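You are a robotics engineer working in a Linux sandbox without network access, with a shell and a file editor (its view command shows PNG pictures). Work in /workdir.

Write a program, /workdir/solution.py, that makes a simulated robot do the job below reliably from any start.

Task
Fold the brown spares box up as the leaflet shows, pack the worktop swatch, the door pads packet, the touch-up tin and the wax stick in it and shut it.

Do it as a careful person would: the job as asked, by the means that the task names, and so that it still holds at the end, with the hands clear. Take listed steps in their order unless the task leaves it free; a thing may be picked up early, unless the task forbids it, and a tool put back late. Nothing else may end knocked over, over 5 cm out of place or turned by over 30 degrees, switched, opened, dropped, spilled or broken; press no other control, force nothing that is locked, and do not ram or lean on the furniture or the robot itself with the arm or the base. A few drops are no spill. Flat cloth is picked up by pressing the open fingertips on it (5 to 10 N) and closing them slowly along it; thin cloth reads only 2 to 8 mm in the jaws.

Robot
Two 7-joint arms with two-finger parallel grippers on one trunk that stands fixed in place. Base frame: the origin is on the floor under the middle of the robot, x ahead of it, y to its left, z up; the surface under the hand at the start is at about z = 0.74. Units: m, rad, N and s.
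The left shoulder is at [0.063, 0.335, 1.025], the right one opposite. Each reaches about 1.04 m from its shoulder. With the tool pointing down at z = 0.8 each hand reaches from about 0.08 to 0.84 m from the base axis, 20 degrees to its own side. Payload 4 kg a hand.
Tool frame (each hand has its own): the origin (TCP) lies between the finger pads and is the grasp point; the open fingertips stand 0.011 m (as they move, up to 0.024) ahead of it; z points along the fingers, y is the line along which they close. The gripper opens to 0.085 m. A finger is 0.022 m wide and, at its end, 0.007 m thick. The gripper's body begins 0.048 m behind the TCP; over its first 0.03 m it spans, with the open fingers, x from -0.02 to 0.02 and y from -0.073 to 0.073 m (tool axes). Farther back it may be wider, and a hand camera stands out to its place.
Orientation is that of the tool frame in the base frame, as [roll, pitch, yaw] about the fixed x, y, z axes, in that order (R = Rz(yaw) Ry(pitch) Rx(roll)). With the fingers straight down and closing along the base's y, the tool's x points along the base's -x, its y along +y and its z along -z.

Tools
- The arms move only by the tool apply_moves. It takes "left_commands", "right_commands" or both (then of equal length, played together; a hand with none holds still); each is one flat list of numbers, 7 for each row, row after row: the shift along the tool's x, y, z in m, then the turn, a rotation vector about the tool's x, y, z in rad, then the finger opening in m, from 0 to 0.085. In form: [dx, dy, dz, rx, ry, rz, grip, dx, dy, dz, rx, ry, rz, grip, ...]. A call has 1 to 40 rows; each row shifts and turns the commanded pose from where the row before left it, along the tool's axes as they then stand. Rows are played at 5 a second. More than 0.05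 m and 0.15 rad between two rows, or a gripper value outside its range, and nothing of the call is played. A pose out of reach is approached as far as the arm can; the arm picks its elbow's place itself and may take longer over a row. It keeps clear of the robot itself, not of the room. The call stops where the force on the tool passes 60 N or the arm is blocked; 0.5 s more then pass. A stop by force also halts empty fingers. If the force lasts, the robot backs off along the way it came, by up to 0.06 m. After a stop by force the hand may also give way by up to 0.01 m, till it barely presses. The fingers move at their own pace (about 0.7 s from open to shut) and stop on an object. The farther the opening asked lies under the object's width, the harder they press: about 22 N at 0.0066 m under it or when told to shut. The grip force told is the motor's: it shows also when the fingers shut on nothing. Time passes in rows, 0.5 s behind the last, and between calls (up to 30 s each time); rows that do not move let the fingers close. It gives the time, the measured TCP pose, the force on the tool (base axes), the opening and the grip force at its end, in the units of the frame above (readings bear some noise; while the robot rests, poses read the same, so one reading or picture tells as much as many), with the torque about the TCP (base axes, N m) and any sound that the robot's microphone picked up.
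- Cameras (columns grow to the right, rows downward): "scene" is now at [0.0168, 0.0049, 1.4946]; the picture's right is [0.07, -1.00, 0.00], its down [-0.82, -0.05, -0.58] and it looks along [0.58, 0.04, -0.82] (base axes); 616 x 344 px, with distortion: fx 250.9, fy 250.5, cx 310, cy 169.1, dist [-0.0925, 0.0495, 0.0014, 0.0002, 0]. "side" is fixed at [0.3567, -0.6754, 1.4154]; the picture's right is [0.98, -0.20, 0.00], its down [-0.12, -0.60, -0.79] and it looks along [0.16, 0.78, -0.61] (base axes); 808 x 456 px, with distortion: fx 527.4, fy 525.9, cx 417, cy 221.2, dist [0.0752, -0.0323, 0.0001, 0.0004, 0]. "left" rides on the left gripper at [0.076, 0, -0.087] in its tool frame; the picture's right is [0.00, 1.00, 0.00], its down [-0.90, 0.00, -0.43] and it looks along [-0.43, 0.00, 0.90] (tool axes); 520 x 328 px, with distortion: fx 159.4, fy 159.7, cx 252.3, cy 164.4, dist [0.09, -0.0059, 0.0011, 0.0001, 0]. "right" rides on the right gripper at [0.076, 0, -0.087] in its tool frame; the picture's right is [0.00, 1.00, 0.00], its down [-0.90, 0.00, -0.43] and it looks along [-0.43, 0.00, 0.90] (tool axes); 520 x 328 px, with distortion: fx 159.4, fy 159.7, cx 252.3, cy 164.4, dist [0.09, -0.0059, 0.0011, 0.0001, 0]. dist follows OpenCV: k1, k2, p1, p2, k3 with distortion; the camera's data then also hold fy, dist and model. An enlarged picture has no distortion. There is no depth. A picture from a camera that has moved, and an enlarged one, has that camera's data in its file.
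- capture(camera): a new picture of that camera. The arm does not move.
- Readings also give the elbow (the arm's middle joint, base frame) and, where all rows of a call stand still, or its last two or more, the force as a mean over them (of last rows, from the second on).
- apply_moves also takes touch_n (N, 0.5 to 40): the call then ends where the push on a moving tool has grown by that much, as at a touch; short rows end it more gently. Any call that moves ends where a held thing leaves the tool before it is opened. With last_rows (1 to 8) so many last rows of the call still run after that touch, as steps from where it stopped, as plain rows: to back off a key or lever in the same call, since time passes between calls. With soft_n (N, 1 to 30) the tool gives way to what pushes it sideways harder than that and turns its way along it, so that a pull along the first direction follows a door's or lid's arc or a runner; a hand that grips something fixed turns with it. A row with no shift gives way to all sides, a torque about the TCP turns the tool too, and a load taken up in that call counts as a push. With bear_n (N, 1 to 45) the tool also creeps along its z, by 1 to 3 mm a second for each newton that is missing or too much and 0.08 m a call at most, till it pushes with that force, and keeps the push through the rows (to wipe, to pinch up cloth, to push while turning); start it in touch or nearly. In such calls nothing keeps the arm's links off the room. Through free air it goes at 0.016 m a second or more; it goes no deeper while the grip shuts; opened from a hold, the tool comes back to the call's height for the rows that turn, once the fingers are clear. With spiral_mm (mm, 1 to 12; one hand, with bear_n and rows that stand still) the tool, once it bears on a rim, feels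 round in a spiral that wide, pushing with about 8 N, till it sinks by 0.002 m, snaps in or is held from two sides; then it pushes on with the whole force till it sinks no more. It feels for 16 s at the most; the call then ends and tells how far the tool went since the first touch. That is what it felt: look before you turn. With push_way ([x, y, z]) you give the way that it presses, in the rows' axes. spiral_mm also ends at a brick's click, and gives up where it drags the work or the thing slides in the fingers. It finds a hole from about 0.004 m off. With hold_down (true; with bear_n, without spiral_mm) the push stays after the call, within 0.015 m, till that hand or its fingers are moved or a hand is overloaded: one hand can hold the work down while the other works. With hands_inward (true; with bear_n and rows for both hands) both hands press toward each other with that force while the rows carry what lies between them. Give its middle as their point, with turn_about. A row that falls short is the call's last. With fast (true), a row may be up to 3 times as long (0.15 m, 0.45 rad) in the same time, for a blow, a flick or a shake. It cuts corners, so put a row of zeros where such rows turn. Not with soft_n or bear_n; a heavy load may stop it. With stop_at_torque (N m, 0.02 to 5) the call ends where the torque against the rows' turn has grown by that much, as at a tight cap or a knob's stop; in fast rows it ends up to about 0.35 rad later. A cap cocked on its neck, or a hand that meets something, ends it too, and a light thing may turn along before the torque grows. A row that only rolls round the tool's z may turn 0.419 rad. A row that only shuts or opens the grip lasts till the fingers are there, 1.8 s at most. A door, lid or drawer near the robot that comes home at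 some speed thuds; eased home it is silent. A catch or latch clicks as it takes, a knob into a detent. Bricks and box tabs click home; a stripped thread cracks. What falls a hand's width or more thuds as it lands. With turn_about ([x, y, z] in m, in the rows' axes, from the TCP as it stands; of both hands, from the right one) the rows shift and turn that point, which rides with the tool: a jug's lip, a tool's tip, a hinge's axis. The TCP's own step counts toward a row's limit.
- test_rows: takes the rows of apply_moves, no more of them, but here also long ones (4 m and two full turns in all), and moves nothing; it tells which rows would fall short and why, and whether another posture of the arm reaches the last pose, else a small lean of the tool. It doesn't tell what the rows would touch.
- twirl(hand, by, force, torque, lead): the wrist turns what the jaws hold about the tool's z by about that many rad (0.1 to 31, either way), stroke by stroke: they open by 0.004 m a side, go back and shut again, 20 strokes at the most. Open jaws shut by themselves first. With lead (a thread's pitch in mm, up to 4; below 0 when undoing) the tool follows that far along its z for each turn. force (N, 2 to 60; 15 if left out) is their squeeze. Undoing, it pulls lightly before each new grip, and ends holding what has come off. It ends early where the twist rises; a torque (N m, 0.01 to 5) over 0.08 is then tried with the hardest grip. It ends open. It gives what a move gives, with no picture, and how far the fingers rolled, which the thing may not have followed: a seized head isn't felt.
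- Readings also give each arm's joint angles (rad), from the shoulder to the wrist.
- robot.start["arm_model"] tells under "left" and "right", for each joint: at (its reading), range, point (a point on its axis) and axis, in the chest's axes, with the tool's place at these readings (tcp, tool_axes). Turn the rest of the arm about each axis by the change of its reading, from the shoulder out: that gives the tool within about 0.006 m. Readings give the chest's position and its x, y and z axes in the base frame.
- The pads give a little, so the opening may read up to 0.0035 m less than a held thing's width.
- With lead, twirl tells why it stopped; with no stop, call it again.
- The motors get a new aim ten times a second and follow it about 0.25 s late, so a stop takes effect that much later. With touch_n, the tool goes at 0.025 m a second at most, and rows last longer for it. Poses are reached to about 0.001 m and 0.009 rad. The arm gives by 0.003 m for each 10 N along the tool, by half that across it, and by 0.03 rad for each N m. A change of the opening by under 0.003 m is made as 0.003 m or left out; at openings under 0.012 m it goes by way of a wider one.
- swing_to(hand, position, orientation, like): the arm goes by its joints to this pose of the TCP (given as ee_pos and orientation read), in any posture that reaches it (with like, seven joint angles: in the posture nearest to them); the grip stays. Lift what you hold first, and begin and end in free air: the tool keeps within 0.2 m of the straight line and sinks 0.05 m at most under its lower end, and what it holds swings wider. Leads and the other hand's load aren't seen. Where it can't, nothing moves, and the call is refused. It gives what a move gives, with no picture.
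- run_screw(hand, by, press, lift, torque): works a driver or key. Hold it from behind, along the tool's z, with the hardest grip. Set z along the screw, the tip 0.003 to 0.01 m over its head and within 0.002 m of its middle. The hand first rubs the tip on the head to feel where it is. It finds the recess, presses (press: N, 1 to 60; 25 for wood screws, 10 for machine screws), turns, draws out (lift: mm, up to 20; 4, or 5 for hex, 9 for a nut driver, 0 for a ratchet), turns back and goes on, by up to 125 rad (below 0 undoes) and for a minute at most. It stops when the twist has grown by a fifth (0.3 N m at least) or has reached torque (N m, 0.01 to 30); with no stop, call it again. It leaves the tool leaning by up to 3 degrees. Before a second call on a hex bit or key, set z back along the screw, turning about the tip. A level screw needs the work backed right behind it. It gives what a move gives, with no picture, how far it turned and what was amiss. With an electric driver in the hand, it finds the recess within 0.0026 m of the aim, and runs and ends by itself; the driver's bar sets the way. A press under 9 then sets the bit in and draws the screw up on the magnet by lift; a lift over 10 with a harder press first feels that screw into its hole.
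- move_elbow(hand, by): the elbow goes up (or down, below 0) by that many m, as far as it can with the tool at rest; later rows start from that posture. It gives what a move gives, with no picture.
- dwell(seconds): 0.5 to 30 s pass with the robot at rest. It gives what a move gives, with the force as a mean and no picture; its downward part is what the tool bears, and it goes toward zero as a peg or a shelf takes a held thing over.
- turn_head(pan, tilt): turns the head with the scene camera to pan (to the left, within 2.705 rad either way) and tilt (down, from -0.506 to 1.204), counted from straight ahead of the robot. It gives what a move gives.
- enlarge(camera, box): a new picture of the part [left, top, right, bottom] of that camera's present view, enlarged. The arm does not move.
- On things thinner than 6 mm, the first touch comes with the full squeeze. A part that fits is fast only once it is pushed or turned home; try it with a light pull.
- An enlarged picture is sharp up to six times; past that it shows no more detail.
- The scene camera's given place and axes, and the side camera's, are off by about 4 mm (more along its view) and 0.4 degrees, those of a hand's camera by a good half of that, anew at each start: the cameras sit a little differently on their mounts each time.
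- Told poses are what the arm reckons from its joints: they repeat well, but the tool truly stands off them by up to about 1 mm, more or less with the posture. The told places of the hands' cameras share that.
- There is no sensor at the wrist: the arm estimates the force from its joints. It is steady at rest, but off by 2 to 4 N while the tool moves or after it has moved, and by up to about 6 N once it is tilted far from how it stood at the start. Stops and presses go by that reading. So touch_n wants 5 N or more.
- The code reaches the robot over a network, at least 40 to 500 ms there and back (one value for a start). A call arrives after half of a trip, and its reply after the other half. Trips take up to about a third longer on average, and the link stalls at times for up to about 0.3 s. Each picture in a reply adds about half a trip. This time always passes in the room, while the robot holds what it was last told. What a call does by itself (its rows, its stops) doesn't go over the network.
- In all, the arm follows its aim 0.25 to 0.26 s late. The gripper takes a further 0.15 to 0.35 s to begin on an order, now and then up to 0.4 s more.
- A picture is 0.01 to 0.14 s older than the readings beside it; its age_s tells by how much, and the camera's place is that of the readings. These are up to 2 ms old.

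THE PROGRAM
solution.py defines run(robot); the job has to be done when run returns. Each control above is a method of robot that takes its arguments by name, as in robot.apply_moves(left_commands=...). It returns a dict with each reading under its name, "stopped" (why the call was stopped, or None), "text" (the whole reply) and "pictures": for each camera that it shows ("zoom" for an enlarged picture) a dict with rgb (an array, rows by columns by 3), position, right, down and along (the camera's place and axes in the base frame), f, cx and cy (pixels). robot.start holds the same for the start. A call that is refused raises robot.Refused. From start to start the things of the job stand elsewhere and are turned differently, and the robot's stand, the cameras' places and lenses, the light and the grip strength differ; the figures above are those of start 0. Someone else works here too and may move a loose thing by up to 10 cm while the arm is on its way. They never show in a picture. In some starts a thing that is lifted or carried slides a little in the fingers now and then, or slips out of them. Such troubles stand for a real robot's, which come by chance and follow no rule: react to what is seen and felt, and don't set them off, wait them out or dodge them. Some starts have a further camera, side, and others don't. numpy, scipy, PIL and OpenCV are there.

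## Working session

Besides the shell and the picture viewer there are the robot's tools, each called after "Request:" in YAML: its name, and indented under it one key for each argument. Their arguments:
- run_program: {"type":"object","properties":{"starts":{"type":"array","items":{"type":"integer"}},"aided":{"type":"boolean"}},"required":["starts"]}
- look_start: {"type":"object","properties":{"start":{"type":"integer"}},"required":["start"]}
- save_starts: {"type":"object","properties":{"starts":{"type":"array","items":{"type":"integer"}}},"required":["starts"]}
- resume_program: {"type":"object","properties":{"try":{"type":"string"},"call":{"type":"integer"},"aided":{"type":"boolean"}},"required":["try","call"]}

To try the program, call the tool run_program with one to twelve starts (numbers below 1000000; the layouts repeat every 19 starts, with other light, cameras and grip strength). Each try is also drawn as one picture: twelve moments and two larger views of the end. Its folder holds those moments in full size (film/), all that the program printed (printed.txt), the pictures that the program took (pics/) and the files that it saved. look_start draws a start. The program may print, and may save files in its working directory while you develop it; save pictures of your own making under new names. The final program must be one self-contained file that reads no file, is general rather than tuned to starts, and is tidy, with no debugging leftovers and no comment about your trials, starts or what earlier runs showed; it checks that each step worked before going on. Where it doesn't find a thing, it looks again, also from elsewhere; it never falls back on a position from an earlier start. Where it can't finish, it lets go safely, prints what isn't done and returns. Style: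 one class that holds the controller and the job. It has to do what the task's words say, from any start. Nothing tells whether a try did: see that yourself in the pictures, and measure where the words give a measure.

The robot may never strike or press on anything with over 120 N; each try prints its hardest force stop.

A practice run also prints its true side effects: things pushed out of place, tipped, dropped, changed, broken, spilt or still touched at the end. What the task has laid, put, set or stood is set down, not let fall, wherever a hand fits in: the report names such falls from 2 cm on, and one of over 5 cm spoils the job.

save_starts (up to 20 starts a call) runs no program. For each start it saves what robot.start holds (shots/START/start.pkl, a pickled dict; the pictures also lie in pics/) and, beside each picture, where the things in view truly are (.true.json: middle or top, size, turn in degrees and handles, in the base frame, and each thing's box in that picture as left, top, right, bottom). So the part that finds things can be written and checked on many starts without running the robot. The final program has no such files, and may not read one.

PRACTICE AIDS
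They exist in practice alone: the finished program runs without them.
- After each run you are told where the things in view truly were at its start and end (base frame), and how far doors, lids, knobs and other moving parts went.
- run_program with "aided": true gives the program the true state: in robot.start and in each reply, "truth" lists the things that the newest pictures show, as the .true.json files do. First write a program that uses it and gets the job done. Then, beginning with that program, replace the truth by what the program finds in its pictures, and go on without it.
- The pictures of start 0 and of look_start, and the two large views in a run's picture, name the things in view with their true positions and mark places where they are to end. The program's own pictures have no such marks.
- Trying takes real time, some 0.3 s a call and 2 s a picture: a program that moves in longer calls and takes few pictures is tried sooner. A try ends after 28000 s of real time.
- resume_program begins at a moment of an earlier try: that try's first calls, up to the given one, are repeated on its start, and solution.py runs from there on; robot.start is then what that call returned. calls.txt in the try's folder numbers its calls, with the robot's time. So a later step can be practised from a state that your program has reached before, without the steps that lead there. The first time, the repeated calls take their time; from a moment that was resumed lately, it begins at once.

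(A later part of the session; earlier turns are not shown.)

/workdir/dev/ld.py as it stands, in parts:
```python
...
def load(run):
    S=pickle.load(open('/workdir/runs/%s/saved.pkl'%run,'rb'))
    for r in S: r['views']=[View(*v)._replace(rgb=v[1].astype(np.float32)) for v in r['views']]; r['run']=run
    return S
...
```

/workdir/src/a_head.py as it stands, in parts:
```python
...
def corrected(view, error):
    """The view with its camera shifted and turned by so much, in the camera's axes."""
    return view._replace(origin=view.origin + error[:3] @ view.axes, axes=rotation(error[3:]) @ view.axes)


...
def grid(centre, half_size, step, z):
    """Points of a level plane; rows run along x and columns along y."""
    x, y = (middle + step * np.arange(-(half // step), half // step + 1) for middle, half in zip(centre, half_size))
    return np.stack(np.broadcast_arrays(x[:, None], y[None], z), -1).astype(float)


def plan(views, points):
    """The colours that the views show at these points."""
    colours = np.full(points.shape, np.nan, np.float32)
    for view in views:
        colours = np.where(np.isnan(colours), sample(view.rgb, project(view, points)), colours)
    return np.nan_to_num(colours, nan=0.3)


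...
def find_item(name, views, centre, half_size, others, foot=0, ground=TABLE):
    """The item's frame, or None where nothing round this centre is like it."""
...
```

```bash
cd /workdir && cat src/c_cam.py src/d_items.py
```

```text
    # ---------------------------------------------------------------- cameras

    def camera_pose(self, picture):
        axes = np.array([picture["right"], picture["down"], picture["along"]]) @ self.mirror()
        return self.from_base(picture["position"]), axes

    def set_up_cameras(self):
        """Turns the head to the table; notes each camera's lens, its tint and where it rides."""
        self.hear(self.robot.turn_head(pan=0.0, tilt=0.94))
        for name in ("scene", "left", "right"):
            picture = self.robot.capture(camera=name)["pictures"][name]
            self.lenses[name] = {**picture, "table": table_colour(picture["rgb"])}
            self.errors[name] = np.zeros(6)
        for hand in HANDS:
            origin, axes = self.camera_pose(self.lenses[self.arm(hand)])
            tool = self.axes(hand) @ self.mirror()
            self.lenses[self.arm(hand)]["ride"] = ((origin - self.tcp(hand, WORLD)) @ tool, axes @ tool)

    def shoot(self, hand, points):
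        """An enlarged view of these points from a hand's camera, or from the head's."""
        name = "scene" if hand == HEAD else self.arm(hand)
        lens = self.lenses[name]
        origin, axes = self.camera_pose(lens)
        if hand != HEAD:
            tool = self.axes(hand) @ self.mirror()
            origin, axes = self.tcp(hand, WORLD) + tool @ lens["ride"][0], lens["ride"][1] @ tool.T
        pixels = project(View(name, None, origin, axes, lens["f"], (lens["cx"], lens["cy"])), points)
        size = np.array(lens["rgb"].shape[1::-1])
        low, high = np.clip(pixels.min(0), 0, size - 40), np.clip(pixels.max(0), 40, size)
        picture = self.robot.enlarge(camera=name, box=[int(edge) for edge in (*low, *high)])["pictures"]["zoom"]
        rgb = (cv2.GaussianBlur(picture["rgb"].astype(np.float32), (0, 0), 0.7) + 10) / lens["table"]
        view = View(name, rgb.astype(np.float32), *self.camera_pose(picture), picture["f"], (picture["cx"], picture["cy"]))
        return corrected(view, self.errors[name])

    def survey(self):
        """The head's views of the whole table, with the hands out of the way."""
        self.stand_back(400, (0, 500))
        return [self.shoot(HEAD, block((620, y, 0), (320, 350))) for y in (350, -350)]

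    def table_edge(self):
        """Where the table begins, as the hands see it from their places for the survey."""
        edges = []
        for hand in HANDS:
            points = grid((420, hand * 400), (160, 80), 2, 0)
            colours = plan([self.shoot(hand, points[::20, ::20].reshape(-1, 3))], points)
            table = (warmth(colours) < 0.15) & (colours.mean(2) > 0.55)
            runs = cv2.erode(table.astype(np.uint8), np.ones((15, 1)), anchor=(0, 0), borderValue=0)
            edges += list(points[runs.argmax(0), 0, 0][runs.any(0)])
        if not edges:
            raise Setback("the table's edge was not found")
        return np.median(edges)

    def box_views(self, azimuth=0):
        """Views of the box from the head and from both hands, which wait over its ends."""
        middle = to_world(self.box, (0, 60, 0))
        self.stand_back(min(middle[0], 560) - 30 * cos(azimuth), (middle[1], 250 - 50 * sin(azimuth)), azimuth)
        points = block((*middle[:2], self.box[2]), (200, 330), 70)
        return [self.shoot(camera, points) for camera in (HEAD, *HANDS)]

    def fit_box(self, views, frame, folds, creases=(), cameras=()):
        """Fits the box's frame, the angles of these creases and the errors of these cameras to
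        the outline in the views. Gives them and the length of outline that agrees, in points."""
        def unpack(values):
            errors = dict(zip(cameras, values[3 + len(creases):].reshape(-1, 6)))
            seen = [corrected(view, errors[view.camera]) if view.camera in errors else view for view in views]
            return values[:3], {**folds, **dict(zip(creases, values[3:]))}, errors, seen

        def misses(values):
            frame, angles, _, seen = unpack(values)
            marks = rims(frame, angles)
            return np.concatenate([*map(outline_misses, seen, [marks] * len(seen), outlines), (values - guess) / spread])

        guess = values = np.array([*frame, *(folds.get(name, 0) for name in creases), *[0] * 6 * len(cameras)], float)
        spread = np.array([30, 30, 10, *[2] * len(creases), *[2, 2, 3, 0.2, 0.2, 0.2] * len(cameras)])
        for reach in (5, 2.5) if creases else (12, 5, 2.5):
            frame, angles, _, seen = unpack(values)
            outlines = [find_outline(view, frame, angles, reach) for view in seen]
            fit = least_squares(misses, values, loss="soft_l1", f_scale=reach / 5, x_scale="jac", max_nfev=15)
            values = fit.x
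        return *unpack(values)[:3], np.sum(abs(fit.fun[:-len(values)]) < 1.2)

    def explain(self, views, meant):
        """The frame and folds that best explain the views: the box may have moved, and the creases
        may or may not have gone to the angles that they were meant to."""
        guesses = []
        for folds in [{**self.folds, **meant}, self.folds][:1 + bool(meant)]:
            frames = [self.fit_box(views, self.box, folds)[0]]
            rough = search_box(views[:1], folds, self.box, (160, 220), self.box[2] + np.arange(-32, 33, 4))
            if np.linalg.norm(rough - frames[0]) > 8:
                frames.append(self.fit_box(views, rough, folds)[0])
            guesses += [(*search_folds(views, frame, folds, meant), frame) for frame in frames]
        _, folds, frame = max(guesses, key=lambda guess: guess[0])
        frame, folds, _, agreeing = self.fit_box(views, frame, folds, list(meant))
        return frame, folds, agreeing

    def locate_box(self, meant=()):
        """Finds the box anew, and the angles of the creases that were meant to be bent."""
        for azimuth in (0, 90):
            frame, folds, agreeing = self.explain(self.box_views(azimuth), dict(meant))
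            if agreeing > 80:
                self.box, self.folds = frame, folds
                return
        raise Setback("the box was not found")

    def calibrate(self):
        """Learns how the cameras truly sit from views of the flat blank with the hands turned two ways."""
        self.errors = {name: np.zeros(6) for name in self.errors}
        views = self.box_views(90)[1:] + self.box_views(0)
        self.box, _, self.errors, _ = self.fit_box(views, self.box, {}, cameras=list(self.errors))

    def find_items(self, views):
        """Finds the items that are not packed yet; the hands search for those that the head misses."""
        self.items = {}
        for name in ITEMS:
            if name not in self.packed:
                frame = find_item(name, views, (640, 0), (300, 660), self.others(name))
                self.items[name] = self.search_by_hand(name) if frame is None else frame

    def others(self, name):
        return {other: frame for other, frame in {**self.packed, **self.items}.items() if other != name}

    def find_in_box(self, name, view):
        """The item's frame if it lies in the box, on the floor or on another item."""
        for foot, others in ((CARD, self.others(name)), (CARD + 20, {})):
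            frame = find_item(name, [view], self.box[:2], (75, 75), others, foot, BROWN)
            if frame is not None and self.in_box(frame):
                return frame
        return None

    def in_box(self, frame):
        return self.latched and (abs(to_frame(self.box, (*frame[:2], 0))) < 80).all()

    def search_by_hand(self, name):
        if self.latched:
            self.go({FRONT: [Pose((0, y, 160), (-90, 0, 0)) for y in (-150, 20)]})
            frame = self.find_in_box(name, self.shoot(FRONT, block(self.box, (140, 140))))
            if frame is not None:
                return frame
        for x, y in ((450, 420), (640, 420), (620, 150), (450, 150)):
            self.stand_back(x, (0, y))
            for hand in HANDS:
                view = self.shoot(hand, block((x, hand * y, 0), (220, 220)))
                frame = find_item(name, [view], (x, hand * y), (170, 170), self.others(name))
                if frame is not None:
                    return frame
        raise Setback(f"the {name} was not found")

    # ---------------------------------------------------------------- items

    def hand_for(self, name):
        place = self.items[name]
        return LID if place[1] > self.station[1] + 30 and not self.in_box(place) else FRONT

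    def crowding(self, name, fingers):
        """By how much other items, or the box's walls, lack room for the fingers at these points."""
        gaps = [gap_to(other, frame, fingers).min() for other, frame in self.others(name).items()]
        if self.in_box(self.items[name]):
            gaps.append(((90, 78) - abs(to_frame(self.box, fingers)[:, :2])).min())
        return sum(max(0, 4 - gap) for gap in gaps)

    def choose_grasp(self, name):
        """The hand's turn and the width to take the item by: upright and across its width if it can."""
        item, place = ITEMS[name], self.items[name]
        shoulder = SHOULDER * (1, self.hand_for(name), 1)
        outward, grasps = bearing(place[:2] - shoulder[:2]), []
        for across in range(0, 360, 30 if name == TIN else 90):
            azimuth, width = outward + wrap(place[2] + across - outward), item.length if across % 180 else item.width
            crowding = self.crowding(name, block((*place[:2], azimuth), (FINGER_HALF, width / 2 + 25)))
            for lean in (0, 10, 20, 30, 38):
                turn = (azimuth, *-lean * heading(azimuth))
                wrist = (*place[:2], 90) - WRIST_TO_TCP * tool_axes(turn)[:, 2]
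                if abs(azimuth - outward) <= 95 and np.linalg.norm(wrist - shoulder) < WRIST_REACH:
                    cost = lean + 25 * (width > item.width) + 4 * crowding + abs(azimuth - outward) / 20
                    grasps.append((cost, turn, width))
        if not grasps:
            raise Setback(f"the {name} is out of reach")
        return min(grasps)[1:]

    def pick(self, name):
        """Takes the item, after a look from just above it, and lifts it clear of the others."""
        hand = self.hand_for(name)
        foot, ground = (CARD, BROWN) if self.in_box(self.items[name]) else (0, TABLE)
        for attempt in range(TRIES):
            place, (turn, width) = self.items[name], self.choose_grasp(name)
            grasp = tip((*place[:2], foot + 4 + FINGER_HALF * sin(np.hypot(*turn[1:]))), turn, width)
            grasp = grasp._replace(grip=min(85, width + 26))
            hover = grasp._replace(tcp=grasp.tcp + (0, 0, 65))
            if attempt and np.linalg.norm(hover.tcp - self.aim[hand].tcp) < 12:
                break
            if not attempt:
                self.go({hand: [hover._replace(tcp=within_reach(hand, hover.tcp + (0, 0, 130)))]}, frame=WORLD)
            self.go({hand: [hover]}, frame=WORLD)
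            self.settle(hand)
            view = self.shoot(hand, block(place, (140, 140)))
            found = find_item(name, [view], place[:2], (110, 110), self.others(name), foot, ground)
            if found is None:
                raise Setback(f"the {name} is not where it was")
            self.items[name] = np.array([*found[:2], place[2] if name == TIN else found[2]])
        self.go({hand: [hover, grasp._replace(tcp=grasp.tcp + (0, 0, 35))]}, 20, WORLD)
        if self.go({hand: [grasp]}, 10, WORLD, touch_n=10):
            raise Setback(f"the fingers met something beside the {name}")
        self.go({hand: [Pose(grip=width - 10)]})
        if abs(self.opening(hand) - width + PAD_GIVE) > 5:
            raise Setback(f"the grasp missed the {name}")
        self.load = Load(name, hand, width, [self.aim[hand]])
        self.carry([Pose(grasp.tcp + (0, 0, CARRY))], WORLD)
        return hand, grasp.tcp[2] - foot

    def holding(self):
        return self.load and self.opening(self.load.hand) > self.load.width - 7

    def carry(self, poses, frame=None):
        self.go({self.load.hand: poses}, 30, frame)
        if not self.holding():
            raise Setback(f"the {self.load.name} slipped out")
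        self.load.trail.append(self.aim[self.load.hand])

    def set_down(self, z, slack=10):
        """Lowers the load till it bears, at about this height of the TCP, lets go of it and rises."""
        name, hand, width, _ = self.load
        self.go({hand: [Pose((*self.aim[hand].tcp[:2], z - 1))]}, 10, WORLD, touch_n=8)
        if self.tcp(hand)[2] > z + slack:
            raise Setback(f"the {name} met something on its way down")
        self.load = None
        self.go({hand: [Pose(grip=min(85, width + 6))] * 2})
        self.rise([hand], 110)

    def room(self, points):
        """How far each point of a grid lies from the blank, its way to the station and the hands' room there."""
        step, outlines = points[1, 0, 0] - points[0, 0, 0], [to_world(self.station, WORK_ROOM)]
        for frame in np.linspace(self.box, self.station, 9):
            outlines += [to_world(frame, rim) for rim, _ in fold_up(self.folds).values()]
        mask = silhouette([(outline - points[0, 0])[:, 1::-1] / step for outline in outlines], points.shape)
        return distance_transform_edt(1 - mask) * step

    def park(self, name, views):
        """Moves the item to the nearest free place on the table that is in easy reach."""
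        hand, points = self.hand_for(name), grid((620, 0), (320, 660), 5, 0)
        colours = plan(views, points)
        table = (abs(warmth(colours)) < 0.2) & (abs(np.log(colours.mean(2))) < 0.5)
        table |= gap_to(name, self.items[name], points) < 25
        free = distance_transform_edt(np.pad(table, 1))[1:-1, 1:-1] * 5 > 45
        free &= self.room(points) > 60
        free &= (points[..., 0] > self.station[0] - OVER_EDGE + 55) & (abs(points[..., 1]) < 540)
        free &= np.linalg.norm(points - SHOULDER * (1, hand, 0), axis=2) < 650
        free &= hand * (points[..., 1] - self.station[1]) > 100
        for other, frame in self.others(name).items():
            free &= gap_to(other, frame, points) > 70
        if not free.any():
            raise Setback(f"there is no free place for the {name}")
        hand, z = self.pick(name)
        shift = min(points[free] - (*self.items[name][:2], 0), key=np.linalg.norm)
        self.carry([Pose(self.aim[hand].tcp + shift)], WORLD)
        self.set_down(z)
        self.items[name] += shift

    def clear_the_way(self):
        """Parks the items that lie where the blank will slide or the hands will work."""
        points = grid((620, 0), (320, 660), 5, 0)
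        room = self.room(points)
        for _ in range(2 * len(ITEMS)):
            views = self.survey()
            self.find_items(views)
            in_the_way = [name for name, frame in self.items.items()
                          if room[gap_to(name, frame, points) < 3].min(initial=np.inf) < 8 and not self.in_box(frame)]
            if not in_the_way:
                return
            self.park(in_the_way[0], views)
        raise Setback("the table could not be cleared")

    def pack(self, name):
        """Carries the item low round the raised lid, lifts it over the wall and sets it in its berth."""
        views = self.survey()
        self.find_items(views)
        turn, width = self.choose_grasp(name)
        if any(turn[1:]) or width > ITEMS[name].width:
            if self.in_box(self.items[name]):
                self.packed[name] = self.items.pop(name)
                return
            self.park(name, views)
        hand, z = self.pick(name)
        (x, y, _), (*berth, azimuth) = self.tcp(hand), ITEMS[name].berth
        lane = [(max(x, 165), y), (165, 170), (140, 60)] if y > 130 else [(x * 0.3, -150)] if y < -150 else []
        for point in lane:
            self.carry([Pose((*point, z + CARRY), (0, 0, 0))])
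        turn = (hand * azimuth if azimuth == 90 else azimuth, 0, 0)
        self.carry([Pose((*self.tcp(hand)[:2], z + OVER_WALL)), Pose((*berth, z + OVER_WALL), turn),
                    Pose((*berth, z + 42))])
        self.settle(hand)
        goal = to_world(self.box, (*berth, 0))
        held = find_item(name, [self.shoot(hand, block(goal, (60, 60), 70))], goal[:2], (20, 20), {}, 42, BROWN)
        if held is not None:
            self.carry([Pose(self.aim[hand].tcp + (*(goal - held)[:2], 0))], WORLD)
        self.set_down(z + CARD, 28)
        found = self.find_in_box(name, self.shoot(hand, block(self.box, (120, 120))))
        if found is None:
            raise Setback(f"the {name} was not seen in the box")
        self.packed[name] = found
        del self.items[name]
```

```bash
cd /workdir && cat src/e_fold.py src/f_job.py
```

```text
    # ---------------------------------------------------------------- folding

    def slide_box(self):
        """Draws the blank to its station under two pressing hands; it lags, so they go a little past."""
        goal, spots, ways = self.station + 0.15 * (self.station - self.box), {}, {}
        for hand, y in ((FRONT, -10), (LID, 235)):
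            short = self.station[0] - OVER_EDGE + 50 - to_world(self.box, (0, y, 0))[0]
            spots[hand] = spot = np.array([np.clip(short, 0, 60), y, CARD])
            way = to_world(goal, spot) - to_world(self.box, spot)
            drag = 5 * way[:2] / max(3, np.linalg.norm(way))
            ways[hand] = [tip(to_world(frame, spot), (frame[2], 0, 0), 50, (*drag * (index > 0), -12))
                          for index, frame in enumerate(np.linspace(self.box, goal, 5))]
        self.go({hand: [tip(spot + (0, 0, z), (0, 0, 0), 50) for z in (100, 8)] for hand, spot in spots.items()})
        self.settle(*HANDS)
        self.go(ways, 8, WORLD)
        self.box = self.station

    def hold(self, hand, x, y, brace=(0, 0), lean=20):
        """Presses the shut fingers on the flat card, braced against the other hand's push."""
        turn, z = (90 * hand, 0, hand * lean), CARD + FINGER_HALF * sin(lean)
        self.go({hand: [tip((x, y, 110), turn), tip((x, y, z + 5), turn)]})
        self.settle(hand)
        self.go({hand: [tip((x, y, z), turn, 0, push) for push in (None, (0, 0, -12), (*brace, -40))]}, 5)

    def feel_edge(self, hand, pressing, way):
        """Pushes on a panel's edge and takes the box to stand where that edge is felt."""
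        for _ in range(3):
            self.go({hand: [pressing]}, 2.5)
            shift = np.clip((self.tcp(hand) - pressing.tcp)[:2] @ way + PAD_GIVE, -5, 5)
            if abs(shift) < 1.5:
                break
            self.box = np.array([*to_world(self.box, (*shift * way, 0))[:2], self.box[2]])

    def break_crease(self, hand, finger, way, length, lap):
        """Pushes on a flat panel's edge and takes it up far enough that it stays clear of the table."""
        def on_edge(angle, push, lift=6):
            force = push * heading(-angle) + lift * heading(90 - angle)
            return finger(edge + length * (cos(angle) - 1), length * sin(angle) - lap, *force)

        edge = length + FINGER_HALF
        self.go({hand: [finger(edge + 14, 110), finger(edge + 14, 8)]})
        self.settle(hand)
        self.go({hand: [finger(edge + 10, 1 - lap), finger(edge, 1 - lap), finger(edge, 1 - lap, 3), on_edge(0, 5, -5)]}, 2.5)
        self.feel_edge(hand, on_edge(0, 12, -4), way)
        self.go({hand: [on_edge(0, BITE, -4)] * 2}, 2.5)
        self.go({hand: [on_edge(angle, BITE, min(6, angle / 2)) for angle in range(4, 33, 4)]}, 5)
        if self.push(hand)[:2] @ way > -7:
            raise Setback("the fingers slipped off the card's edge")
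        self.go({hand: [on_edge(26, 18, 3), on_edge(20, 12, 1), on_edge(15, 0, 0), finger(edge + 12, 10)]}, 3)

    def bend(self, hand, now, crease, way, length, over):
        """Bends a panel about its crease to this angle, with the narrow face of the shut fingers."""
        way = np.array(way)
        azimuth = 90 * hand if way[1] else -180 * hand if way[0] > 0 else 0

        def finger(out, z, push=0, lift=0, lean=0):
            return tip((*crease + way * out, z), (azimuth, *way * lean), 0, (*-push * way, lift))

        def follow(angle, force=4):
            if angle <= 85:
                return finger(length * cos(angle) + 1.5 * sin(angle) + FINGER_HALF,
                              max(0, 1.5 + length * sin(angle) - 1.5 * cos(angle) - 9), min(12, force / sin(angle)))
            lean = np.clip((angle - 90) * 0.45, 0, 20)
            out, z = ((length - 9 - np.clip((angle - 90) / 9, 0, 5)) * heading(angle)
                      + (1.5 + FINGER_HALF * abs(sin(angle + lean))) * heading(angle - 90))
            force *= 1 + np.clip((angle - 130) / 30, 0, 1)
            return finger(out, z + 1.5, force * sin(angle), force * cos(angle), lean)

        flat = now < 20
        if flat:
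            self.break_crease(hand, finger, way, length, 5 if way[0] < 0 else 0)
        if way[0]:
            crease = np.add(crease, (0, 60 * hand))
        self.go({hand: [finger(length + 23, z) for z in ((6,) if flat else (110, 6))]}, 15)
        self.go({hand: [follow(9, 0)]}, 5)
        if flat:
            self.feel_edge(hand, follow(9), way)
        self.go({hand: list(map(follow, np.linspace(10, over, int(over / 5))))}, 5)
        return finger, follow

    def overbend(self, hand, name, crease, way, length, over):
        """Bends a panel past its place, so that it springs back to it, and lets it go slowly."""
        finger, follow = self.bend(hand, self.folds.get(name, 0), crease, way, length, over)
        self.hear(self.robot.dwell(seconds=3))
        clear = 70 if over < 100 else 45
        self.go({hand: [follow(angle, 0) for angle in np.arange(over, min(70, over - 55), -10)]
                 + [finger(clear, 45), finger(clear, 100)]}, 10)

    def fold_side(self, side):
        self.hold(LID, -20 * side, 28, (11 * side, 0))
        self.overbend(FRONT, f"{SIDES[side]} side", (91.6 * side, 0), (side, 0), 55, 152)

    def fold_ear(self, side, end):
        """The hand at that end sweeps the ear in, while the other grips its side upright."""
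        def on_side(inward, y, up):
            return side * (91.6 + up * cos(84) - inward * sin(84)), y, 1.5 + up * sin(84) + inward * cos(84)

        def sweep(angle, up=27):
            point = on_side(42 * sin(angle) - 14.5 * cos(angle), end * (83.3 + 42 * cos(angle) + 14.5 * sin(angle)), up)
            return tip(point, (90 * end, 6 * side, 10 * end))

        def steady(y, up, grip):
            return tip(on_side(0, -end * y, up), (-90 * end, 6 * side, -15 * end), grip)

        self.go({-end: [steady(62, 100, 45)], end: [sweep(-35, 100)]})
        self.go({-end: [steady(50, 28, 45)], end: [sweep(-35)]}, 25)
        self.go({-end: [steady(50, 28, 0)] * 4})
        self.go({end: list(map(sweep, np.linspace(-20, 158, 17)))}, 10)
        self.go({end: [*map(sweep, range(143, 50, -15)), sweep(55, 85)]}, 15)
        self.go({-end: [Pose(grip=40)] * 3 + [steady(62, 85, 45)]}, 20)

    def fold_front(self):
        """Stands the inner wall up, rolls the front wall up behind it and turns it down inside."""
        def narrow(front, inner, azimuth=-90):
            y, z = wall_point(front, inner, 44)
            return tip((0, y - FINGER_HALF, z), (azimuth, 0, 0), 0, (0, 4 * sin(front + inner), 4 * cos(front + inner)))

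        def inner_finger(point, grip, lean, offset=0, force=None):
            return tip((0, *point), (0, 0, -lean), grip, force, -grip / 2 - offset)

        def straddle(inner, out, lean, gap):
            point = wall_point(90, inner, out) - (0, 3)
            return inner_finger(point, (point[0] + 88.1 + gap) / cos(lean), lean)

        def outer_finger(front, grip):
            top = (-86.6, 1.5) + 55 * heading(180 - front) + 1.5 * heading(270 - front)
            return tip((0, top[0], max(2, top[1] - 11)), (0, 0, -30), grip, (0, 3, 0), grip / 2)

        raised, bent = self.folds.get("front", 0), self.folds.get("top", 0) + self.folds.get("inner", 0)
        turning_in = [straddle(*place) for place in (
            (88, 39, 4, 12), (94, 40, 12, 7), (102, 41, 18, 2), (112, 42, 18, 0), (120, 42, 16, 0), (128, 42, 13, 0),
            (135, 42, 10, 0), (143, 43, 8, 0), (150, 44, 5, 0), (158, 46, 2, 0))] + [tip((0, -77, 7), (0, 0, 0), 24)]
        self.hold(LID, 0, 40, (0, -11), 15)
        if raised > 25 and bent > 72:
            behind = outer_finger(raised - 14, 85)
            self.go({FRONT: [behind._replace(tcp=behind.tcp + (0, 0, 90)), behind]}, 20)
            self.go({FRONT: [outer_finger(front, 85) for front in np.linspace(raised - 10, 90, 12)]
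                     + [outer_finger(90, grip) for grip in range(81, 55, -4)] + turning_in[2:]}, 5)
        else:
            if raised > 25:
                behind = narrow(raised - 10, bent - 15)
                self.go({FRONT: [behind._replace(tcp=behind.tcp + (0, 0, 90)), behind]}, 20)
            else:
                self.bend(FRONT, bent, (0, -146), (0, -1), 55.2, 80)
            self.go({FRONT: [narrow(front, 80) for front in np.arange(max(5, raised - 15), 90, 5)] + [narrow(88, 82)]}, 5)
            self.go({FRONT: [narrow(88, 82, 0)]}, 5)
            self.go({FRONT: [inner_finger(wall_point(90, 84, 43), grip, -6, 6.5, (0, 0, -4))
                             for grip in range(0, 61, 4)]}, 5)
            self.go({FRONT: turning_in}, 5)
        self.latch()

    def latch(self):
        """With the wall between its fingers, the hand presses the wall's top down till the tabs click."""
        def over_wall(y, z, grip):
            return tip((25, y, z), (0, -46, 0), grip)

        self.go({FRONT: [over_wall(-80, 23, 24)]}, 8)
        self.go({FRONT: [over_wall(-83.3, 20, 24)] + [over_wall(-83.3, 20, 13)] * 4}, 4)
        for force, grip in ((38, 13), (38, 0), *((45, 0), (45, 13)) * 3):
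            self.bear_down(FRONT, force, grip)
            if self.clicks > 1:
                break
        self.bear_down(FRONT, 40, 14, 10)
        self.latched = self.clicks > 1
        self.go({FRONT: [over_wall(-83.3, 20, 14)]}, 6)
        self.go({FRONT: [over_wall(-83.3, 22, 60)] * 3 + [over_wall(-83.3, 90, 60)]}, 15)

    def fold_wing(self, side):
        self.hold(FRONT, 0, 182, (11 * side, 0))
        self.overbend(LID, f"{SIDES[side]} wing", (87 * side, 210), (side, 0), 47.5, 163)

    def fold_flap(self):
        """The flap is left half bent: tucked in, it then presses on the front wall and keeps the lid shut."""
        self.hold(FRONT, 0, 182, (0, 11))
        self.overbend(LID, "flap", (0, 304.7), (0, 1), 47.3, 88)

    def raise_back(self):
        """Swings the back wall and the lid up together by the flap, pulling them straight."""
        def by_flap(angle, grip=0, pull=0):
            lean = 30 - 0.8 * angle
            point = (86.6, 1.5) + 218.1 * heading(angle) + 14 * heading(90 - lean)
            return tip((0, *point), (0, 0, lean), grip, (0, *pull * (heading(angle) + 0.4 * heading(angle + 90))))

        self.hold(FRONT, 0, -10, lean=25)
        self.go({LID: [tip((0, 350, 90), (0, 0, 25), 40), tip((0, 345, 70), (0, 0, 30), 40), by_flap(0, 40)]}, 25)
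        self.settle(LID)
        self.go({LID: [by_flap(0)] * 5})
        self.go({LID: [by_flap(angle, 0, 3) for angle in (3, 7, 12, 18, 24, 30, 38, 45, 52, 60, 68, 75)]}, 12)
        self.hear(self.robot.dwell(seconds=3))
        self.go({LID: list(map(by_flap, np.linspace(75, 32, 6)))}, 15)
        loose = by_flap(32, 45)
        self.go({LID: [loose] * 4 + [loose._replace(tcp=loose.tcp + (0, 5, 70))]}, 15)

    def shut(self):
        """Swings the lid over, tucks the flap in behind the front wall and presses the lid home."""
        def corner(point, hand, lean, force=None):
            """Puts the leaning fingertips' corner that is nearest the box's middle at this (y, z)."""
            y, z = np.add(point, FINGER_HALF * np.array([hand * cos(lean), -sin(lean)]))
            return tip((0, y, z), (90 * hand, 0, hand * lean), 0, None if force is None else (0, *force))

        def under(out, angle, lean):
            return corner((86.6, 1.5) + out * heading(angle), LID, lean, heading(angle + 90))

        def on_lid(lid, out):
            return (86.6, 56.6) + out * heading(90 + lid) + 1.5 * heading(lid)

        def clamp(lid, down=25, ahead=3):
            return tip((0, *on_lid(lid, 6)), (90, 0, 90 - lid), 0, (0, -ahead, -down))

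        def on_flap(lid, flap, force):
            point = (86.6, 56.6) + 163 * heading(90 + lid) + 27 * heading(90 + lid + flap) + 1.5 * heading(lid + flap)
            return corner(point, FRONT, 35, -force * heading(lid + flap))

        def on_wall(y, z, force=0):
            return tip((0, y + FINGER_HALF * cos(35), z + FINGER_HALF * sin(35)), (-90, 0, -35), 0, (0, 0, -force))

        def on_top(z, force=0):
            return tip((0, -50, z), (-90, 0, 0), 0, (0, 0, -force))

        back = min(40, self.folds["back"])
        self.go({FRONT: [on_wall(-160, 104), on_wall(-100, 66), on_wall(-83.3, 64)]})
        self.settle(FRONT)
        self.go({FRONT: [on_wall(-83.3, 58.3), on_wall(-83.3, 58.3, 22)]}, 5)
        self.go({LID: [under(285, back + 15, 35), under(270, back + 7, 40),
                       under(250, back - 6, 45), under(190, back - 4, 52)]}, 20)
        self.go({LID: [under(*place) for place in ((175, 38, 55), (160, 45, 55), (150, 55, 55), (115, 62, 55),
                                                   (95, 70, 50), (85, 80, 45), (80, 90, 40))]}, 10)
        self.go({LID: [corner(on_lid(lid, 25 - lid / 7), LID, 41 - lid / 9, -(5 + lid / 13) * heading(lid))
                       for lid in range(5, 56, 10)] + [clamp(55, 12, 4), clamp(55)]}, 4)
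        self.go({FRONT: [on_wall(-83.3, 59), on_wall(-95, 66), on_wall(-160, 104)]}, 10)
        self.go({LID: list(map(clamp, (58, 61, 64, 66)))})
        self.go({FRONT: [on_wall(-150, 129), on_flap(62, 45, 0)]}, 15)
        self.settle(FRONT)
        self.go({FRONT: [on_flap(*place) for place in ((66, 58, 1), (67, 70, 3), (68, 84, 5), (69, 98, 6),
                                                       (72, 100, 6), (76, 99, 6), (79, 96, 6))]}, 3)
        self.go({LID: list(map(clamp, (69, 72, 75, 79)))})
        self.go({FRONT: [on_wall(-129, 79), tip((0, -110, 130), (-90, 0, -10))]}, 8)
        self.go({FRONT: [on_top(110), on_top(85), on_top(58.1, 3)]}, 5)
        self.go({FRONT: [on_top(58.1, 15)], LID: [clamp(88, 20)]}, 4)
        self.go({LID: [clamp(88, 0, 0), tip((0, 100, 90), (90, 0, 10))]}, 10)
        self.go({FRONT: [on_top(58.1), on_top(65), on_top(90)]}, 6)

    # ---------------------------------------------------------------- the job

    def get_ready(self):
        """Finds the blank and the table's edge, and mirrors the world if the lid lies to the right."""
        for hand in sorted(HANDS, key=lambda hand: -hand * self.aim[hand].tcp[1]):
            self.swing(hand, np.array([400.0, hand * 500, 235]))
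        self.set_up_cameras()
        x, y, yaw = search_box(self.survey(), {}, np.array([560.0, 0]), (200, 300), range(0, 360, 5), 8)
        if cos(yaw) < 0:
            self.flip, y, yaw = -1, -y, 180 - yaw
            self.read_aims()
        self.box = np.array([x, y, wrap(yaw)])
        self.station = np.array([self.table_edge() + OVER_EDGE, -60, 0])

    def off_station(self):
        """How far the blank's ends lie from where they should, in multiples of what does no harm."""
        ends = [(0, -100, 0), (0, 230, 0)]
        return (abs(to_world(self.box, ends) - to_world(self.station, ends))[:, :2] / (10, 25)).max()

    def bring_box(self, clear):
        """Slides the blank to its station; the way is cleared first if so asked or if it is long."""
        for attempt in range(TRIES + 2):
            if (clear and not attempt) or self.off_station() > 4:
                self.clear_the_way()
                self.locate_box()
            if self.off_station() < 1:
                return
            self.slide_box()
            self.locate_box()
        raise Setback("the blank would not slide into place")

    def lay_out(self):
        self.bring_box(clear=True)
        self.calibrate()

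    def steps(self):
        """The job in the leaflet's order."""
        def fold(what, act, meant, short, also=lambda: True):
            crease = next(iter(meant))
            return Step(what, act, lambda: self.folds[crease] > meant[crease] - short and also(), meant, True)

        yield Step("lay the blank out", self.lay_out, lambda: self.errors["scene"].any())
        for side, name in SIDES.items():
            meant = {f"{name} side": 85, f"{name} back ear": -18, f"{name} front ear": -18}
            yield fold(f"fold the {name} side up", partial(self.fold_side, side), meant, 12)
        for (side, name), (end, end_name) in product(SIDES.items(), ENDS.items()):
            ear = f"{name} {end_name} ear"
            yield fold(f"fold the {ear} in", partial(self.fold_ear, side, end), {ear: 82, f"{name} side": 84}, 17)
        yield fold("lock the front wall", self.fold_front, {"front": 90, "top": 88, "inner": 92}, 8, lambda: self.latched)
        for side, name in SIDES.items():
            yield fold(f"fold the {name} wing", partial(self.fold_wing, side), {f"{name} wing": 96}, 11)
        yield fold("fold the flap", self.fold_flap, {"flap": 52}, 15)
        yield fold("raise the back wall", self.raise_back, {"back": 28, "lid": 0}, 10)
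        for name in ITEMS:
            yield Step(f"pack the {name}", partial(self.pack, name), lambda name=name: name in self.packed)
        yield Step("shut the lid", self.shut, lambda: self.folds["back"] + self.folds["lid"] > 174,
                   {"back": 90, "lid": 90, "flap": 88})

    def see_through(self, step):
        """Acts and looks, again if need be, till the step is seen to be done."""
        for attempt in range(TRIES):
            try:
                if step.at_station:
                    self.bring_box(clear=attempt > 0)
                step.act()
            except (Setback, self.robot.Refused) as setback:
                print(f"Trying to {step.what}: {setback}.")
                self.let_go()
            self.locate_box(step.meant)
            if step.done():
                return
        raise Setback(f"{TRIES} tries to {step.what} failed")

    def let_go(self):
        """Puts back what a hand carries, frees what it pinches and lifts both hands."""
        self.read_aims()
        with suppress(Setback):
            if self.holding():
                hand, trail = self.load.hand, self.load.trail
                z = trail[0].tcp[2]
                self.go({hand: [pose._replace(tcp=(*pose.tcp[:2], z + OVER_WALL))
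                                for pose in (self.aim[hand], *trail[::-1])]}, 30, WORLD)
                self.set_down(z, OVER_WALL)
        self.load = None
        with suppress(Setback):
            self.go({hand: [Pose(grip=min(85, self.opening(hand) + 25) * (self.opening(hand) > 1))] * 3 for hand in HANDS})
            self.rise(HANDS, 150)

    def run(self):
        steps = list(self.steps())
        try:
            self.get_ready()
            while steps:
                self.see_through(steps[0])
                del steps[0]
        except (Setback, self.robot.Refused) as setback:
            self.let_go()
            print(f"Stopped: {setback}. Not done: {', '.join(step.what for step in steps)}.")
        else:
            print("The box is folded, packed and shut.")


def run(robot):
    BoxPacker(robot).run()
```

```bash
cd /workdir && cat dev/h.py dev/x7.py dev/full.py dev/mk.sh dev/rs.sh dev/p.sh dev/ld.py dev/t4.py
```

```text
# ---- development harness
import pickle, time, traceback
np.set_printoptions(precision=1,suppress=True,linewidth=200)
SHORT={'lid flap':'flap','lid':'lid','back wall':'back','front wall':'front','wall top':'top','inner wall':'inner'}
class Spy:
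    def __init__(s,robot): s.r=robot; s.T={}; s.fresh={}; s.start=robot.start; s.Refused=robot.Refused; s.n=0; s.note(robot.start)
    def note(s,r):
        for x in r.get('truth') or []: s.T[x['name']]=s.fresh[x['name']]=x
    def __getattr__(s,k):
        f=getattr(s.r,k)
        def call(**a):
            r=f(**a); s.n+=1; s.note(r)
            if k in('apply_moves','swing_to'):
                ex=[l for l in r['text'].split('\n') if l and not l.startswith(('time_s','left','right','chest','head')) and 'stops so far' not in l]
                if ex and (s.loud or 'held thing' not in r['text']): print('   !%d'%s.n,' | '.join(ex)[:200])
            return r
        return call
    loud=0
class Dev(BoxPacker):
    def __init__(s,robot):
        BoxPacker.__init__(s,Spy(robot)); s.saved=[]
    def tframe(s,x,box=False):
        yaw=x['yaw']; 
        if box and s.flip<0: yaw-=180
        return np.array([x['centre'][0]*1000,x['centre'][1]*1000*s.flip,wrap(yaw*s.flip)])
    def tbox(s):
        x=s.robot.T.get('brown spares box'); return None if x is None else s.tframe(x,True)
    def tfolds(s,T=None):
        o={}
        for k,x in (s.robot.fresh if T is None else T).items():
            if 'now' in x:
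                n=k[17:]; a,c=('far','near') if s.flip<0 else ('near','far')
                o[SHORT.get(n) or n.replace('left',a).replace('right',c).replace('lid wing','wing')]=x['now']
        return o
    def say(s,*a): print('#%d t%.0f'%(s.robot.n,s.reply['time_s']),*a)
    def show(s,tag,*hands):
        s.say(tag,*['|%s %s e%s F%s w%.0f'%('LF'[h<0],s.tcp(h),s.tcp(h)-to_frame(s.box,s.aim[h].tcp),s.push(h),s.opening(h)) for h in hands or HANDS])
    def fstr(s,f): return ' '.join('%s=%.0f'%(''.join(w[0] for w in k.split()) if ' ' in k else k,v) for k,v in sorted(f.items()) if abs(v)>1)
    def peek(s,tag='',cam=0):
        s.robot.fresh={}; s.shoot(cam,block((*to_world(s.box,(0,60,0))[:2],s.box[2]),(200,330),70))
        s.say('  peek',tag,None if s.tbox() is None else s.tbox()-s.box,s.fstr(s.tfolds()))
    def box_views(s,azimuth=0):
        s.robot.fresh={}; v=BoxPacker.box_views(s,azimuth)
        s.saved.append(dict(views=[tuple(w._replace(rgb=w.rgb.astype(np.float16))) for w in v],box=s.box,folds=dict(s.folds),true=s.tfolds(s.robot.T),fresh=s.tfolds(),tbox=s.tbox(),n=s.robot.n)); return v
    def locate_box(s,c=()):
        BoxPacker.locate_box(s,c); t=s.tfolds()
        s.say('box',s.box,*(() if s.tbox() is None else ('err',s.box-s.tbox())),' '.join('%s=%.0f%s'%(''.join(w[0] for w in k.split()) if ' ' in k else k,s.folds[k],'/%.0f'%t[k] if k in t else '') for k in c))
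        s.keep()
    def see_through(s,step):
        s.say('==',step.what); BoxPacker.see_through(s,step)
    def pack(s,name):
        BoxPacker.pack(s,name); f=s.packed[name]; s.say('  packed at',to_frame(s.box,(*f[:2],0))[:2],'%.0f'%f[2])
    def keep(s):
        st={k:getattr(s,k) for k in ('flip','box','errors','station','folds','items','packed','latched','clicks')}
        st['lenses']={k:{**v,'rgb':np.zeros(v['rgb'].shape[:2]+(0,))} for k,v in s.lenses.items()}
        s.states=getattr(s,'states',{}); s.states[s.robot.n]=pickle.dumps(st)
    def restore(s,blob):
        for k,v in pickle.loads(blob).items(): setattr(s,k,v)
        s.aim={}; s.read_aims()
    def find_items(s,views):
        BoxPacker.find_items(s,views)
        s.say('items',*['%s %s%s'%(k[:4],v,(v-s.tframe(s.robot.T[k]))[:2] if k in s.robot.T else '') for k,v in s.items.items()])
    def dump(s):
        pickle.dump(s.saved,open('saved.pkl','wb')); pickle.dump(getattr(s,'states',{}),open('states.pkl','wb'))
def resumed(robot):
    s=Dev(robot); s.restore(STATE); s.robot.n=CALL0; return s
def guarded(s,f):
    try: f(s)
    except Exception: print(traceback.format_exc()[-900:])
    s.dump()
def steps(s,first,last=None):
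    L=list(s.steps()); i=[k for k,x in enumerate(L) if first in x.what][0]; j=[k for k,x in enumerate(L) if last in x.what][0] if last else len(L)
    for x in L[i:j+1]: s.see_through(x)
def trace(s,hands=(),peek=None):
    """print after every waypoint"""
    g=s.go
    def go(ways,step=40,frame=None,**o):
        if step>5: r=g(ways,step,frame,**o); s.show('go',*hands); return r
        for i in range(max(map(len,ways.values()))):
            r=g({h:[w[min(i,len(w)-1)]] for h,w in ways.items()},step,frame,**o); s.show(' %d'%i,*hands)
            if peek is not None: s.peek('',peek)
        return r
    s.go=go
    return g
def watch(s,hands=(),peek=None,below=5.1):
    g=s.go
    def go(ways,step=40,frame=None,**o):
        r=g(ways,step,frame,**o)
        if step<below:
            s.show('go',*(hands or ways))
            if peek is not None: s.peek('',peek)
        return r
    s.go=go
def job(s):
    s.hold(FRONT, 0, 182, (11, 0))
    def j(): print([s.reading(h,'joint angles').round(2).tolist() for h in HANDS],[s.reading(h,'elbow').tolist() for h in HANDS])
    j()
    try: s.go({LID:[tip((159,210,110),(-180,0,0))]})
    except Setback as e: print(s.reply['text'])
    s.show('x'); j()
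def run(robot): guarded(resumed(robot),job)
def run(robot): guarded(Dev(robot),Dev.run)
#!/bin/bash
cd /workdir; cat src/[a-z]_*.py > solution.py
if [ -n "$1" ]; then cat dev/h.py dev/$1.py >> solution.py; fi
python -m py_compile solution.py
#!/bin/bash
# rs.sh RUN CALL exp : build solution.py with the state saved at that call
cd /workdir; dev/mk.sh $3
python - $1 $2 <<'P'
import pickle,sys,base64
S=pickle.load(open('runs/%s/states.pkl'%sys.argv[1],'rb')); n=int(sys.argv[2]); k=max(k for k in S if k<=n)
print('state of call',k,'of',sorted(S))
open('solution.py','a').write('\nimport base64\nSTATE=base64.b64decode(%r)\nCALL0=%d\n'%(base64.b64encode(S[k]),n))
P
#!/bin/bash
# p.sh run from to : compact print
sed -n "${2:-1},${3:-60}p" runs/$1/printed.txt | sed -e 's/  LOOK */   >/' -e 's/\.[0-9]* / /g' -e 's/  */ /g' | cut -c1-${4:-175}
import pickle,sys,glob,numpy as np,cv2
sys.path.insert(0,'/workdir')
src=''.join(open(f).read() for f in sorted(glob.glob('/workdir/src/[a-z]_*.py')))
exec(src)
np.set_printoptions(precision=1,suppress=True,linewidth=200)
def load(run):
    S=pickle.load(open('/workdir/runs/%s/saved.pkl'%run,'rb'))
    for r in S: r['views']=[View(*v)._replace(rgb=v[1].astype(np.float32)) for v in r['views']]; r['run']=run
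    return S
def draw(v,frame,folds,h=420):
    im=np.clip(v.rgb*70,0,255).astype(np.uint8)[...,::-1].copy()
    if frame is not None:
        for rim,_ in fold_up(folds).values():
            cv2.polylines(im,[np.round(project(v,to_world(frame,rim))*16).astype(np.int32)],False,(0,255,0),1,cv2.LINE_AA,4)
    return cv2.resize(im,None,fx=h/im.shape[0],fy=h/im.shape[0],interpolation=cv2.INTER_AREA)
def sheet(rows,name):
    rows=[np.hstack(r) for r in rows]; W=max(r.shape[1] for r in rows)
    cv2.imwrite(name,np.vstack([np.pad(r,((0,0),(0,W-r.shape[1]),(0,0))) for r in rows]))
def fstr(f): return ' '.join('%s=%.0f'%(''.join(w[0] for w in k.split()) if ' ' in k else k,v) for k,v in sorted(f.items()) if abs(v)>1)
import sys,time; sys.path.insert(0,'dev')
from t2 import *
import t2, rv
m0=rv.match_item; log=[]
def mi(*a):
    r=m0(*a); log.append(r[0]); return r
rv.match_item=mi
for f in sorted(glob.glob('runs/04[78]*/views.pkl')):
    D,T=pickle.load(open(f,'rb')); pose,e=truepose(T); D=prep(D); t=time.time(); found={}; o=f[9:18]
    for n in ('worktop swatch','door pads packet','wax stick',TIN):
        tr=np.r_[np.array(T[n]['centre'][:2])*1000,T[n]['yaw']]; log.clear()
        q=find_item(n,D['table'],(640,0.),(300,660),found)
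        if q is not None: found[n]=q
        w=find_item(n,D['table'],(640,0.),(300,660),{**found,n:tr})
        o+=' |%s %s %s'%(n[:4],np.array(log)[[0,1,3]],None if q is None else (q-tr)[:2].round())
        if n==TIN:
          for v in D['near'][1:]+D['turned']:
            h=find_item(n,[v],tr,(100,100),{})
            if h is not None: o+=' hand %.2f %s'%(log[-1],(h-tr)[:2].round())
    print(o,'%.0fs'%(time.time()-t))
```

```bash
cd /workdir && ls runs/058_start1900/pics | tail -40 && cat runs/058_start1900/pics/393_zoom.json && tail -30 runs/058_start1900/printed.txt | cut -c1-200; ls runs/058_start1900
```

```text
462_zoom.json
462_zoom.png
466_zoom.json
466_zoom.png
467_zoom.json
467_zoom.png
474_zoom.json
474_zoom.png
475_zoom.json
475_zoom.png
476_zoom.json
476_zoom.png
480_zoom.json
480_zoom.png
481_zoom.json
481_zoom.png
483_zoom.json
483_zoom.png
488_zoom.json
488_zoom.png
489_zoom.json
489_zoom.png
493_zoom.json
493_zoom.png
494_zoom.json
494_zoom.png
498_zoom.json
498_zoom.png
499_zoom.json
499_zoom.png
503_zoom.json
503_zoom.png
504_zoom.json
504_zoom.png
511_zoom.json
511_zoom.png
512_zoom.json
512_zoom.png
513_zoom.json
513_zoom.png
{"position": [0.4929, 0.0469, 0.9363], "right": [0.9998, -0.021, 0.0055], "down": [-0.0212, -0.899, 0.4374], "along": [-0.0042, -0.4374, -0.8992], "f": 340.9, "cx": 314.1, "cy": 181.7, "age_s": 0.099}#155 t280 box [463.8 -63.8   1.3] fbe=82 fs=85
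#155 t280 == fold the far front ear in
#167 t304 box [463.3 -61.8   0.3] ffe=84 fs=85
#167 t304 == fold the near back ear in
#179 t328 box [464.2 -62.9  -0.3] nbe=82 ns=86
#179 t328 == fold the near front ear in
#191 t352 box [464.5 -61.8   0.2] nfe=79 ns=85
#191 t352 == lock the front wall
   !218 heard: click, click
#227 t443 box [469.5 -66.9   0.8] front=90 top=96 inner=92
#227 t443 == fold the far wing
#250 t503 box [470.4 -68.9   1.2] fw=101
#250 t503 == fold the near wing
#260 t518 box [463.9 -61.2   0.2] 
#283 t573 box [461.5 -61.8  -1.3] nw=96
#283 t573 == fold the flap
#305 t621 box [462.5 -62.1  -1.1] flap=51
#305 t621 == raise the back wall
#321 t661 box [461.2 -62.1  -1.5] back=27 lid=1
#321 t661 == pack the door pads packet
#326 t667 items door [591.2 401.4  98. ] touc [496. 363.  34.] work [409.8 411.  101. ] wax  [778.  339.8  -6. ]
Trying to pack the door pads packet: the door pads packet was not seen in the box.
#354 t716 box [462.1 -62.4  -1.2] 
Trying to pack the door pads packet: the door pads packet was not found.
#390 t760 box [461.8 -62.2  -1.3] 
Trying to pack the door pads packet: the door pads packet was not found.
#426 t803 box [461.6 -62.2  -1.4] 
Trying to pack the door pads packet: the door pads packet was not found.
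#462 t848 box [461.5 -62.2  -1.4] 
Stopped: 4 tries to pack the door pads packet failed. Not done: pack the door pads packet, pack the touch-up tin, pack the worktop swatch, pack the wax stick, shut the lid.
calls.txt
film
film.png
pics
printed.txt
saved.pkl
solution.py
states.pkl
```

View /workdir/runs/058_start1900/pics/393_zoom.png

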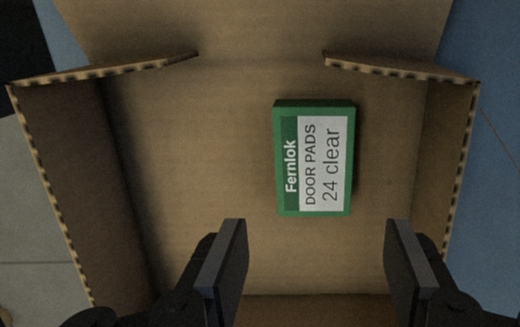

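```bash
cd /workdir && cat > dev/t7.py <<'E'
exec(open('dev/ld.py').read())
import json
def state(run,call):
    S=pickle.load(open('runs/%s/states.pkl'%run,'rb')); return pickle.loads(S[max(k for k in S if k<=call)])
def pview(run,n,st,cam):
    j=json.load(open('runs/%s/pics/%03d_zoom.json'%(run,n))); rgb=cv2.imread('runs/%s/pics/%03d_zoom.png'%(run,n))[...,::-1]
    M=np.diag([1.,st['flip'],1]); rgb=(cv2.GaussianBlur(rgb.astype(np.float32),(0,0),0.7)+10)/st['lenses'][cam]['table']
    v=View(cam,rgb.astype(np.float32),M@j['position']*1000-(0,0,740),np.array([j['right'],j['down'],j['along']])@M,j['f'],(j['cx'],j['cy']))
    return corrected(v,st['errors'][cam])
if __name__=='__main__':
    run='058_start1900'; st=state(run,321); print(st['flip'],st['box'],{k:v['table'] for k,v in st['lenses'].items()})
    m0=match_item
    def match_item(*a):
        r=m0(*a); print('   ',r); return r
    for n,cam in ((387,'right'),(393,'right'),(409,'right')):
        cam='left' if (st['flip']>0)==(n<400) else 'right'
        v=pview(run,n,st,cam); print(n,cam,v.origin)
        print(find_item('door pads packet',[v],st['box'][:2],(75,75),{},42 if n==387 else CARD,BROWN))
        P=plan([v],grid(st['box'][:2],(135,135),0.8,23))
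        cv2.imwrite('dev/v%d.png'%n,np.clip(P*70,0,255).astype(np.uint8)[...,::-1])
        print(P[150:190:10,100].round(2), P[205,215])
E
python dev/t7.py; python -c "
import cv2,numpy as np
cv2.imwrite('dev/v.png',np.hstack([cv2.imread('dev/v%d.png'%n) for n in (387,393,409)]))"
```

```text
1 [461.2 -62.1  -1.5] {'scene': array([ 80.9,  98.7, 115.3]), 'left': array([ 93. , 112. , 124.9]), 'right': array([ 95.5, 116.7, 133.2])}
387 left [491.6  45.3 152.3]
    (np.float32(0.483133), array([491.2, -29.1, 270. ]))
    (np.float32(0.5051918), array([490.4, -29.1, 266. ]))
None
[[0.7 0.5 0.3]
 [0.6 0.4 0.3]
 [0.6 0.4 0.3]
 [0.7 0.4 0.3]] [1.7 1.4 1.2]
393 left [492.4  44.4 194.7]
    (np.float32(0.7204038), array([491.2, -32.1, 270. ]))
    (np.float32(0.6757122), array([492. , -29.7, 268. ]))
None
[[1.  0.7 0.5]
 [1.  0.7 0.5]
 [1.  0.7 0.5]
 [1.  0.7 0.5]] [1.8 1.5 1.3]
409 right [ 462.2 -117.6  247.3]
    (np.float32(0.74406755), array([491.2, -29.1, 270. ]))
    (np.float32(0.69485843), array([490.4, -28.3, 268. ]))
None
[[1.3 0.9 0.6]
 [1.3 0.9 0.6]
 [1.3 0.9 0.6]
 [1.2 0.9 0.6]] [1.7 1.4 1.2]
```

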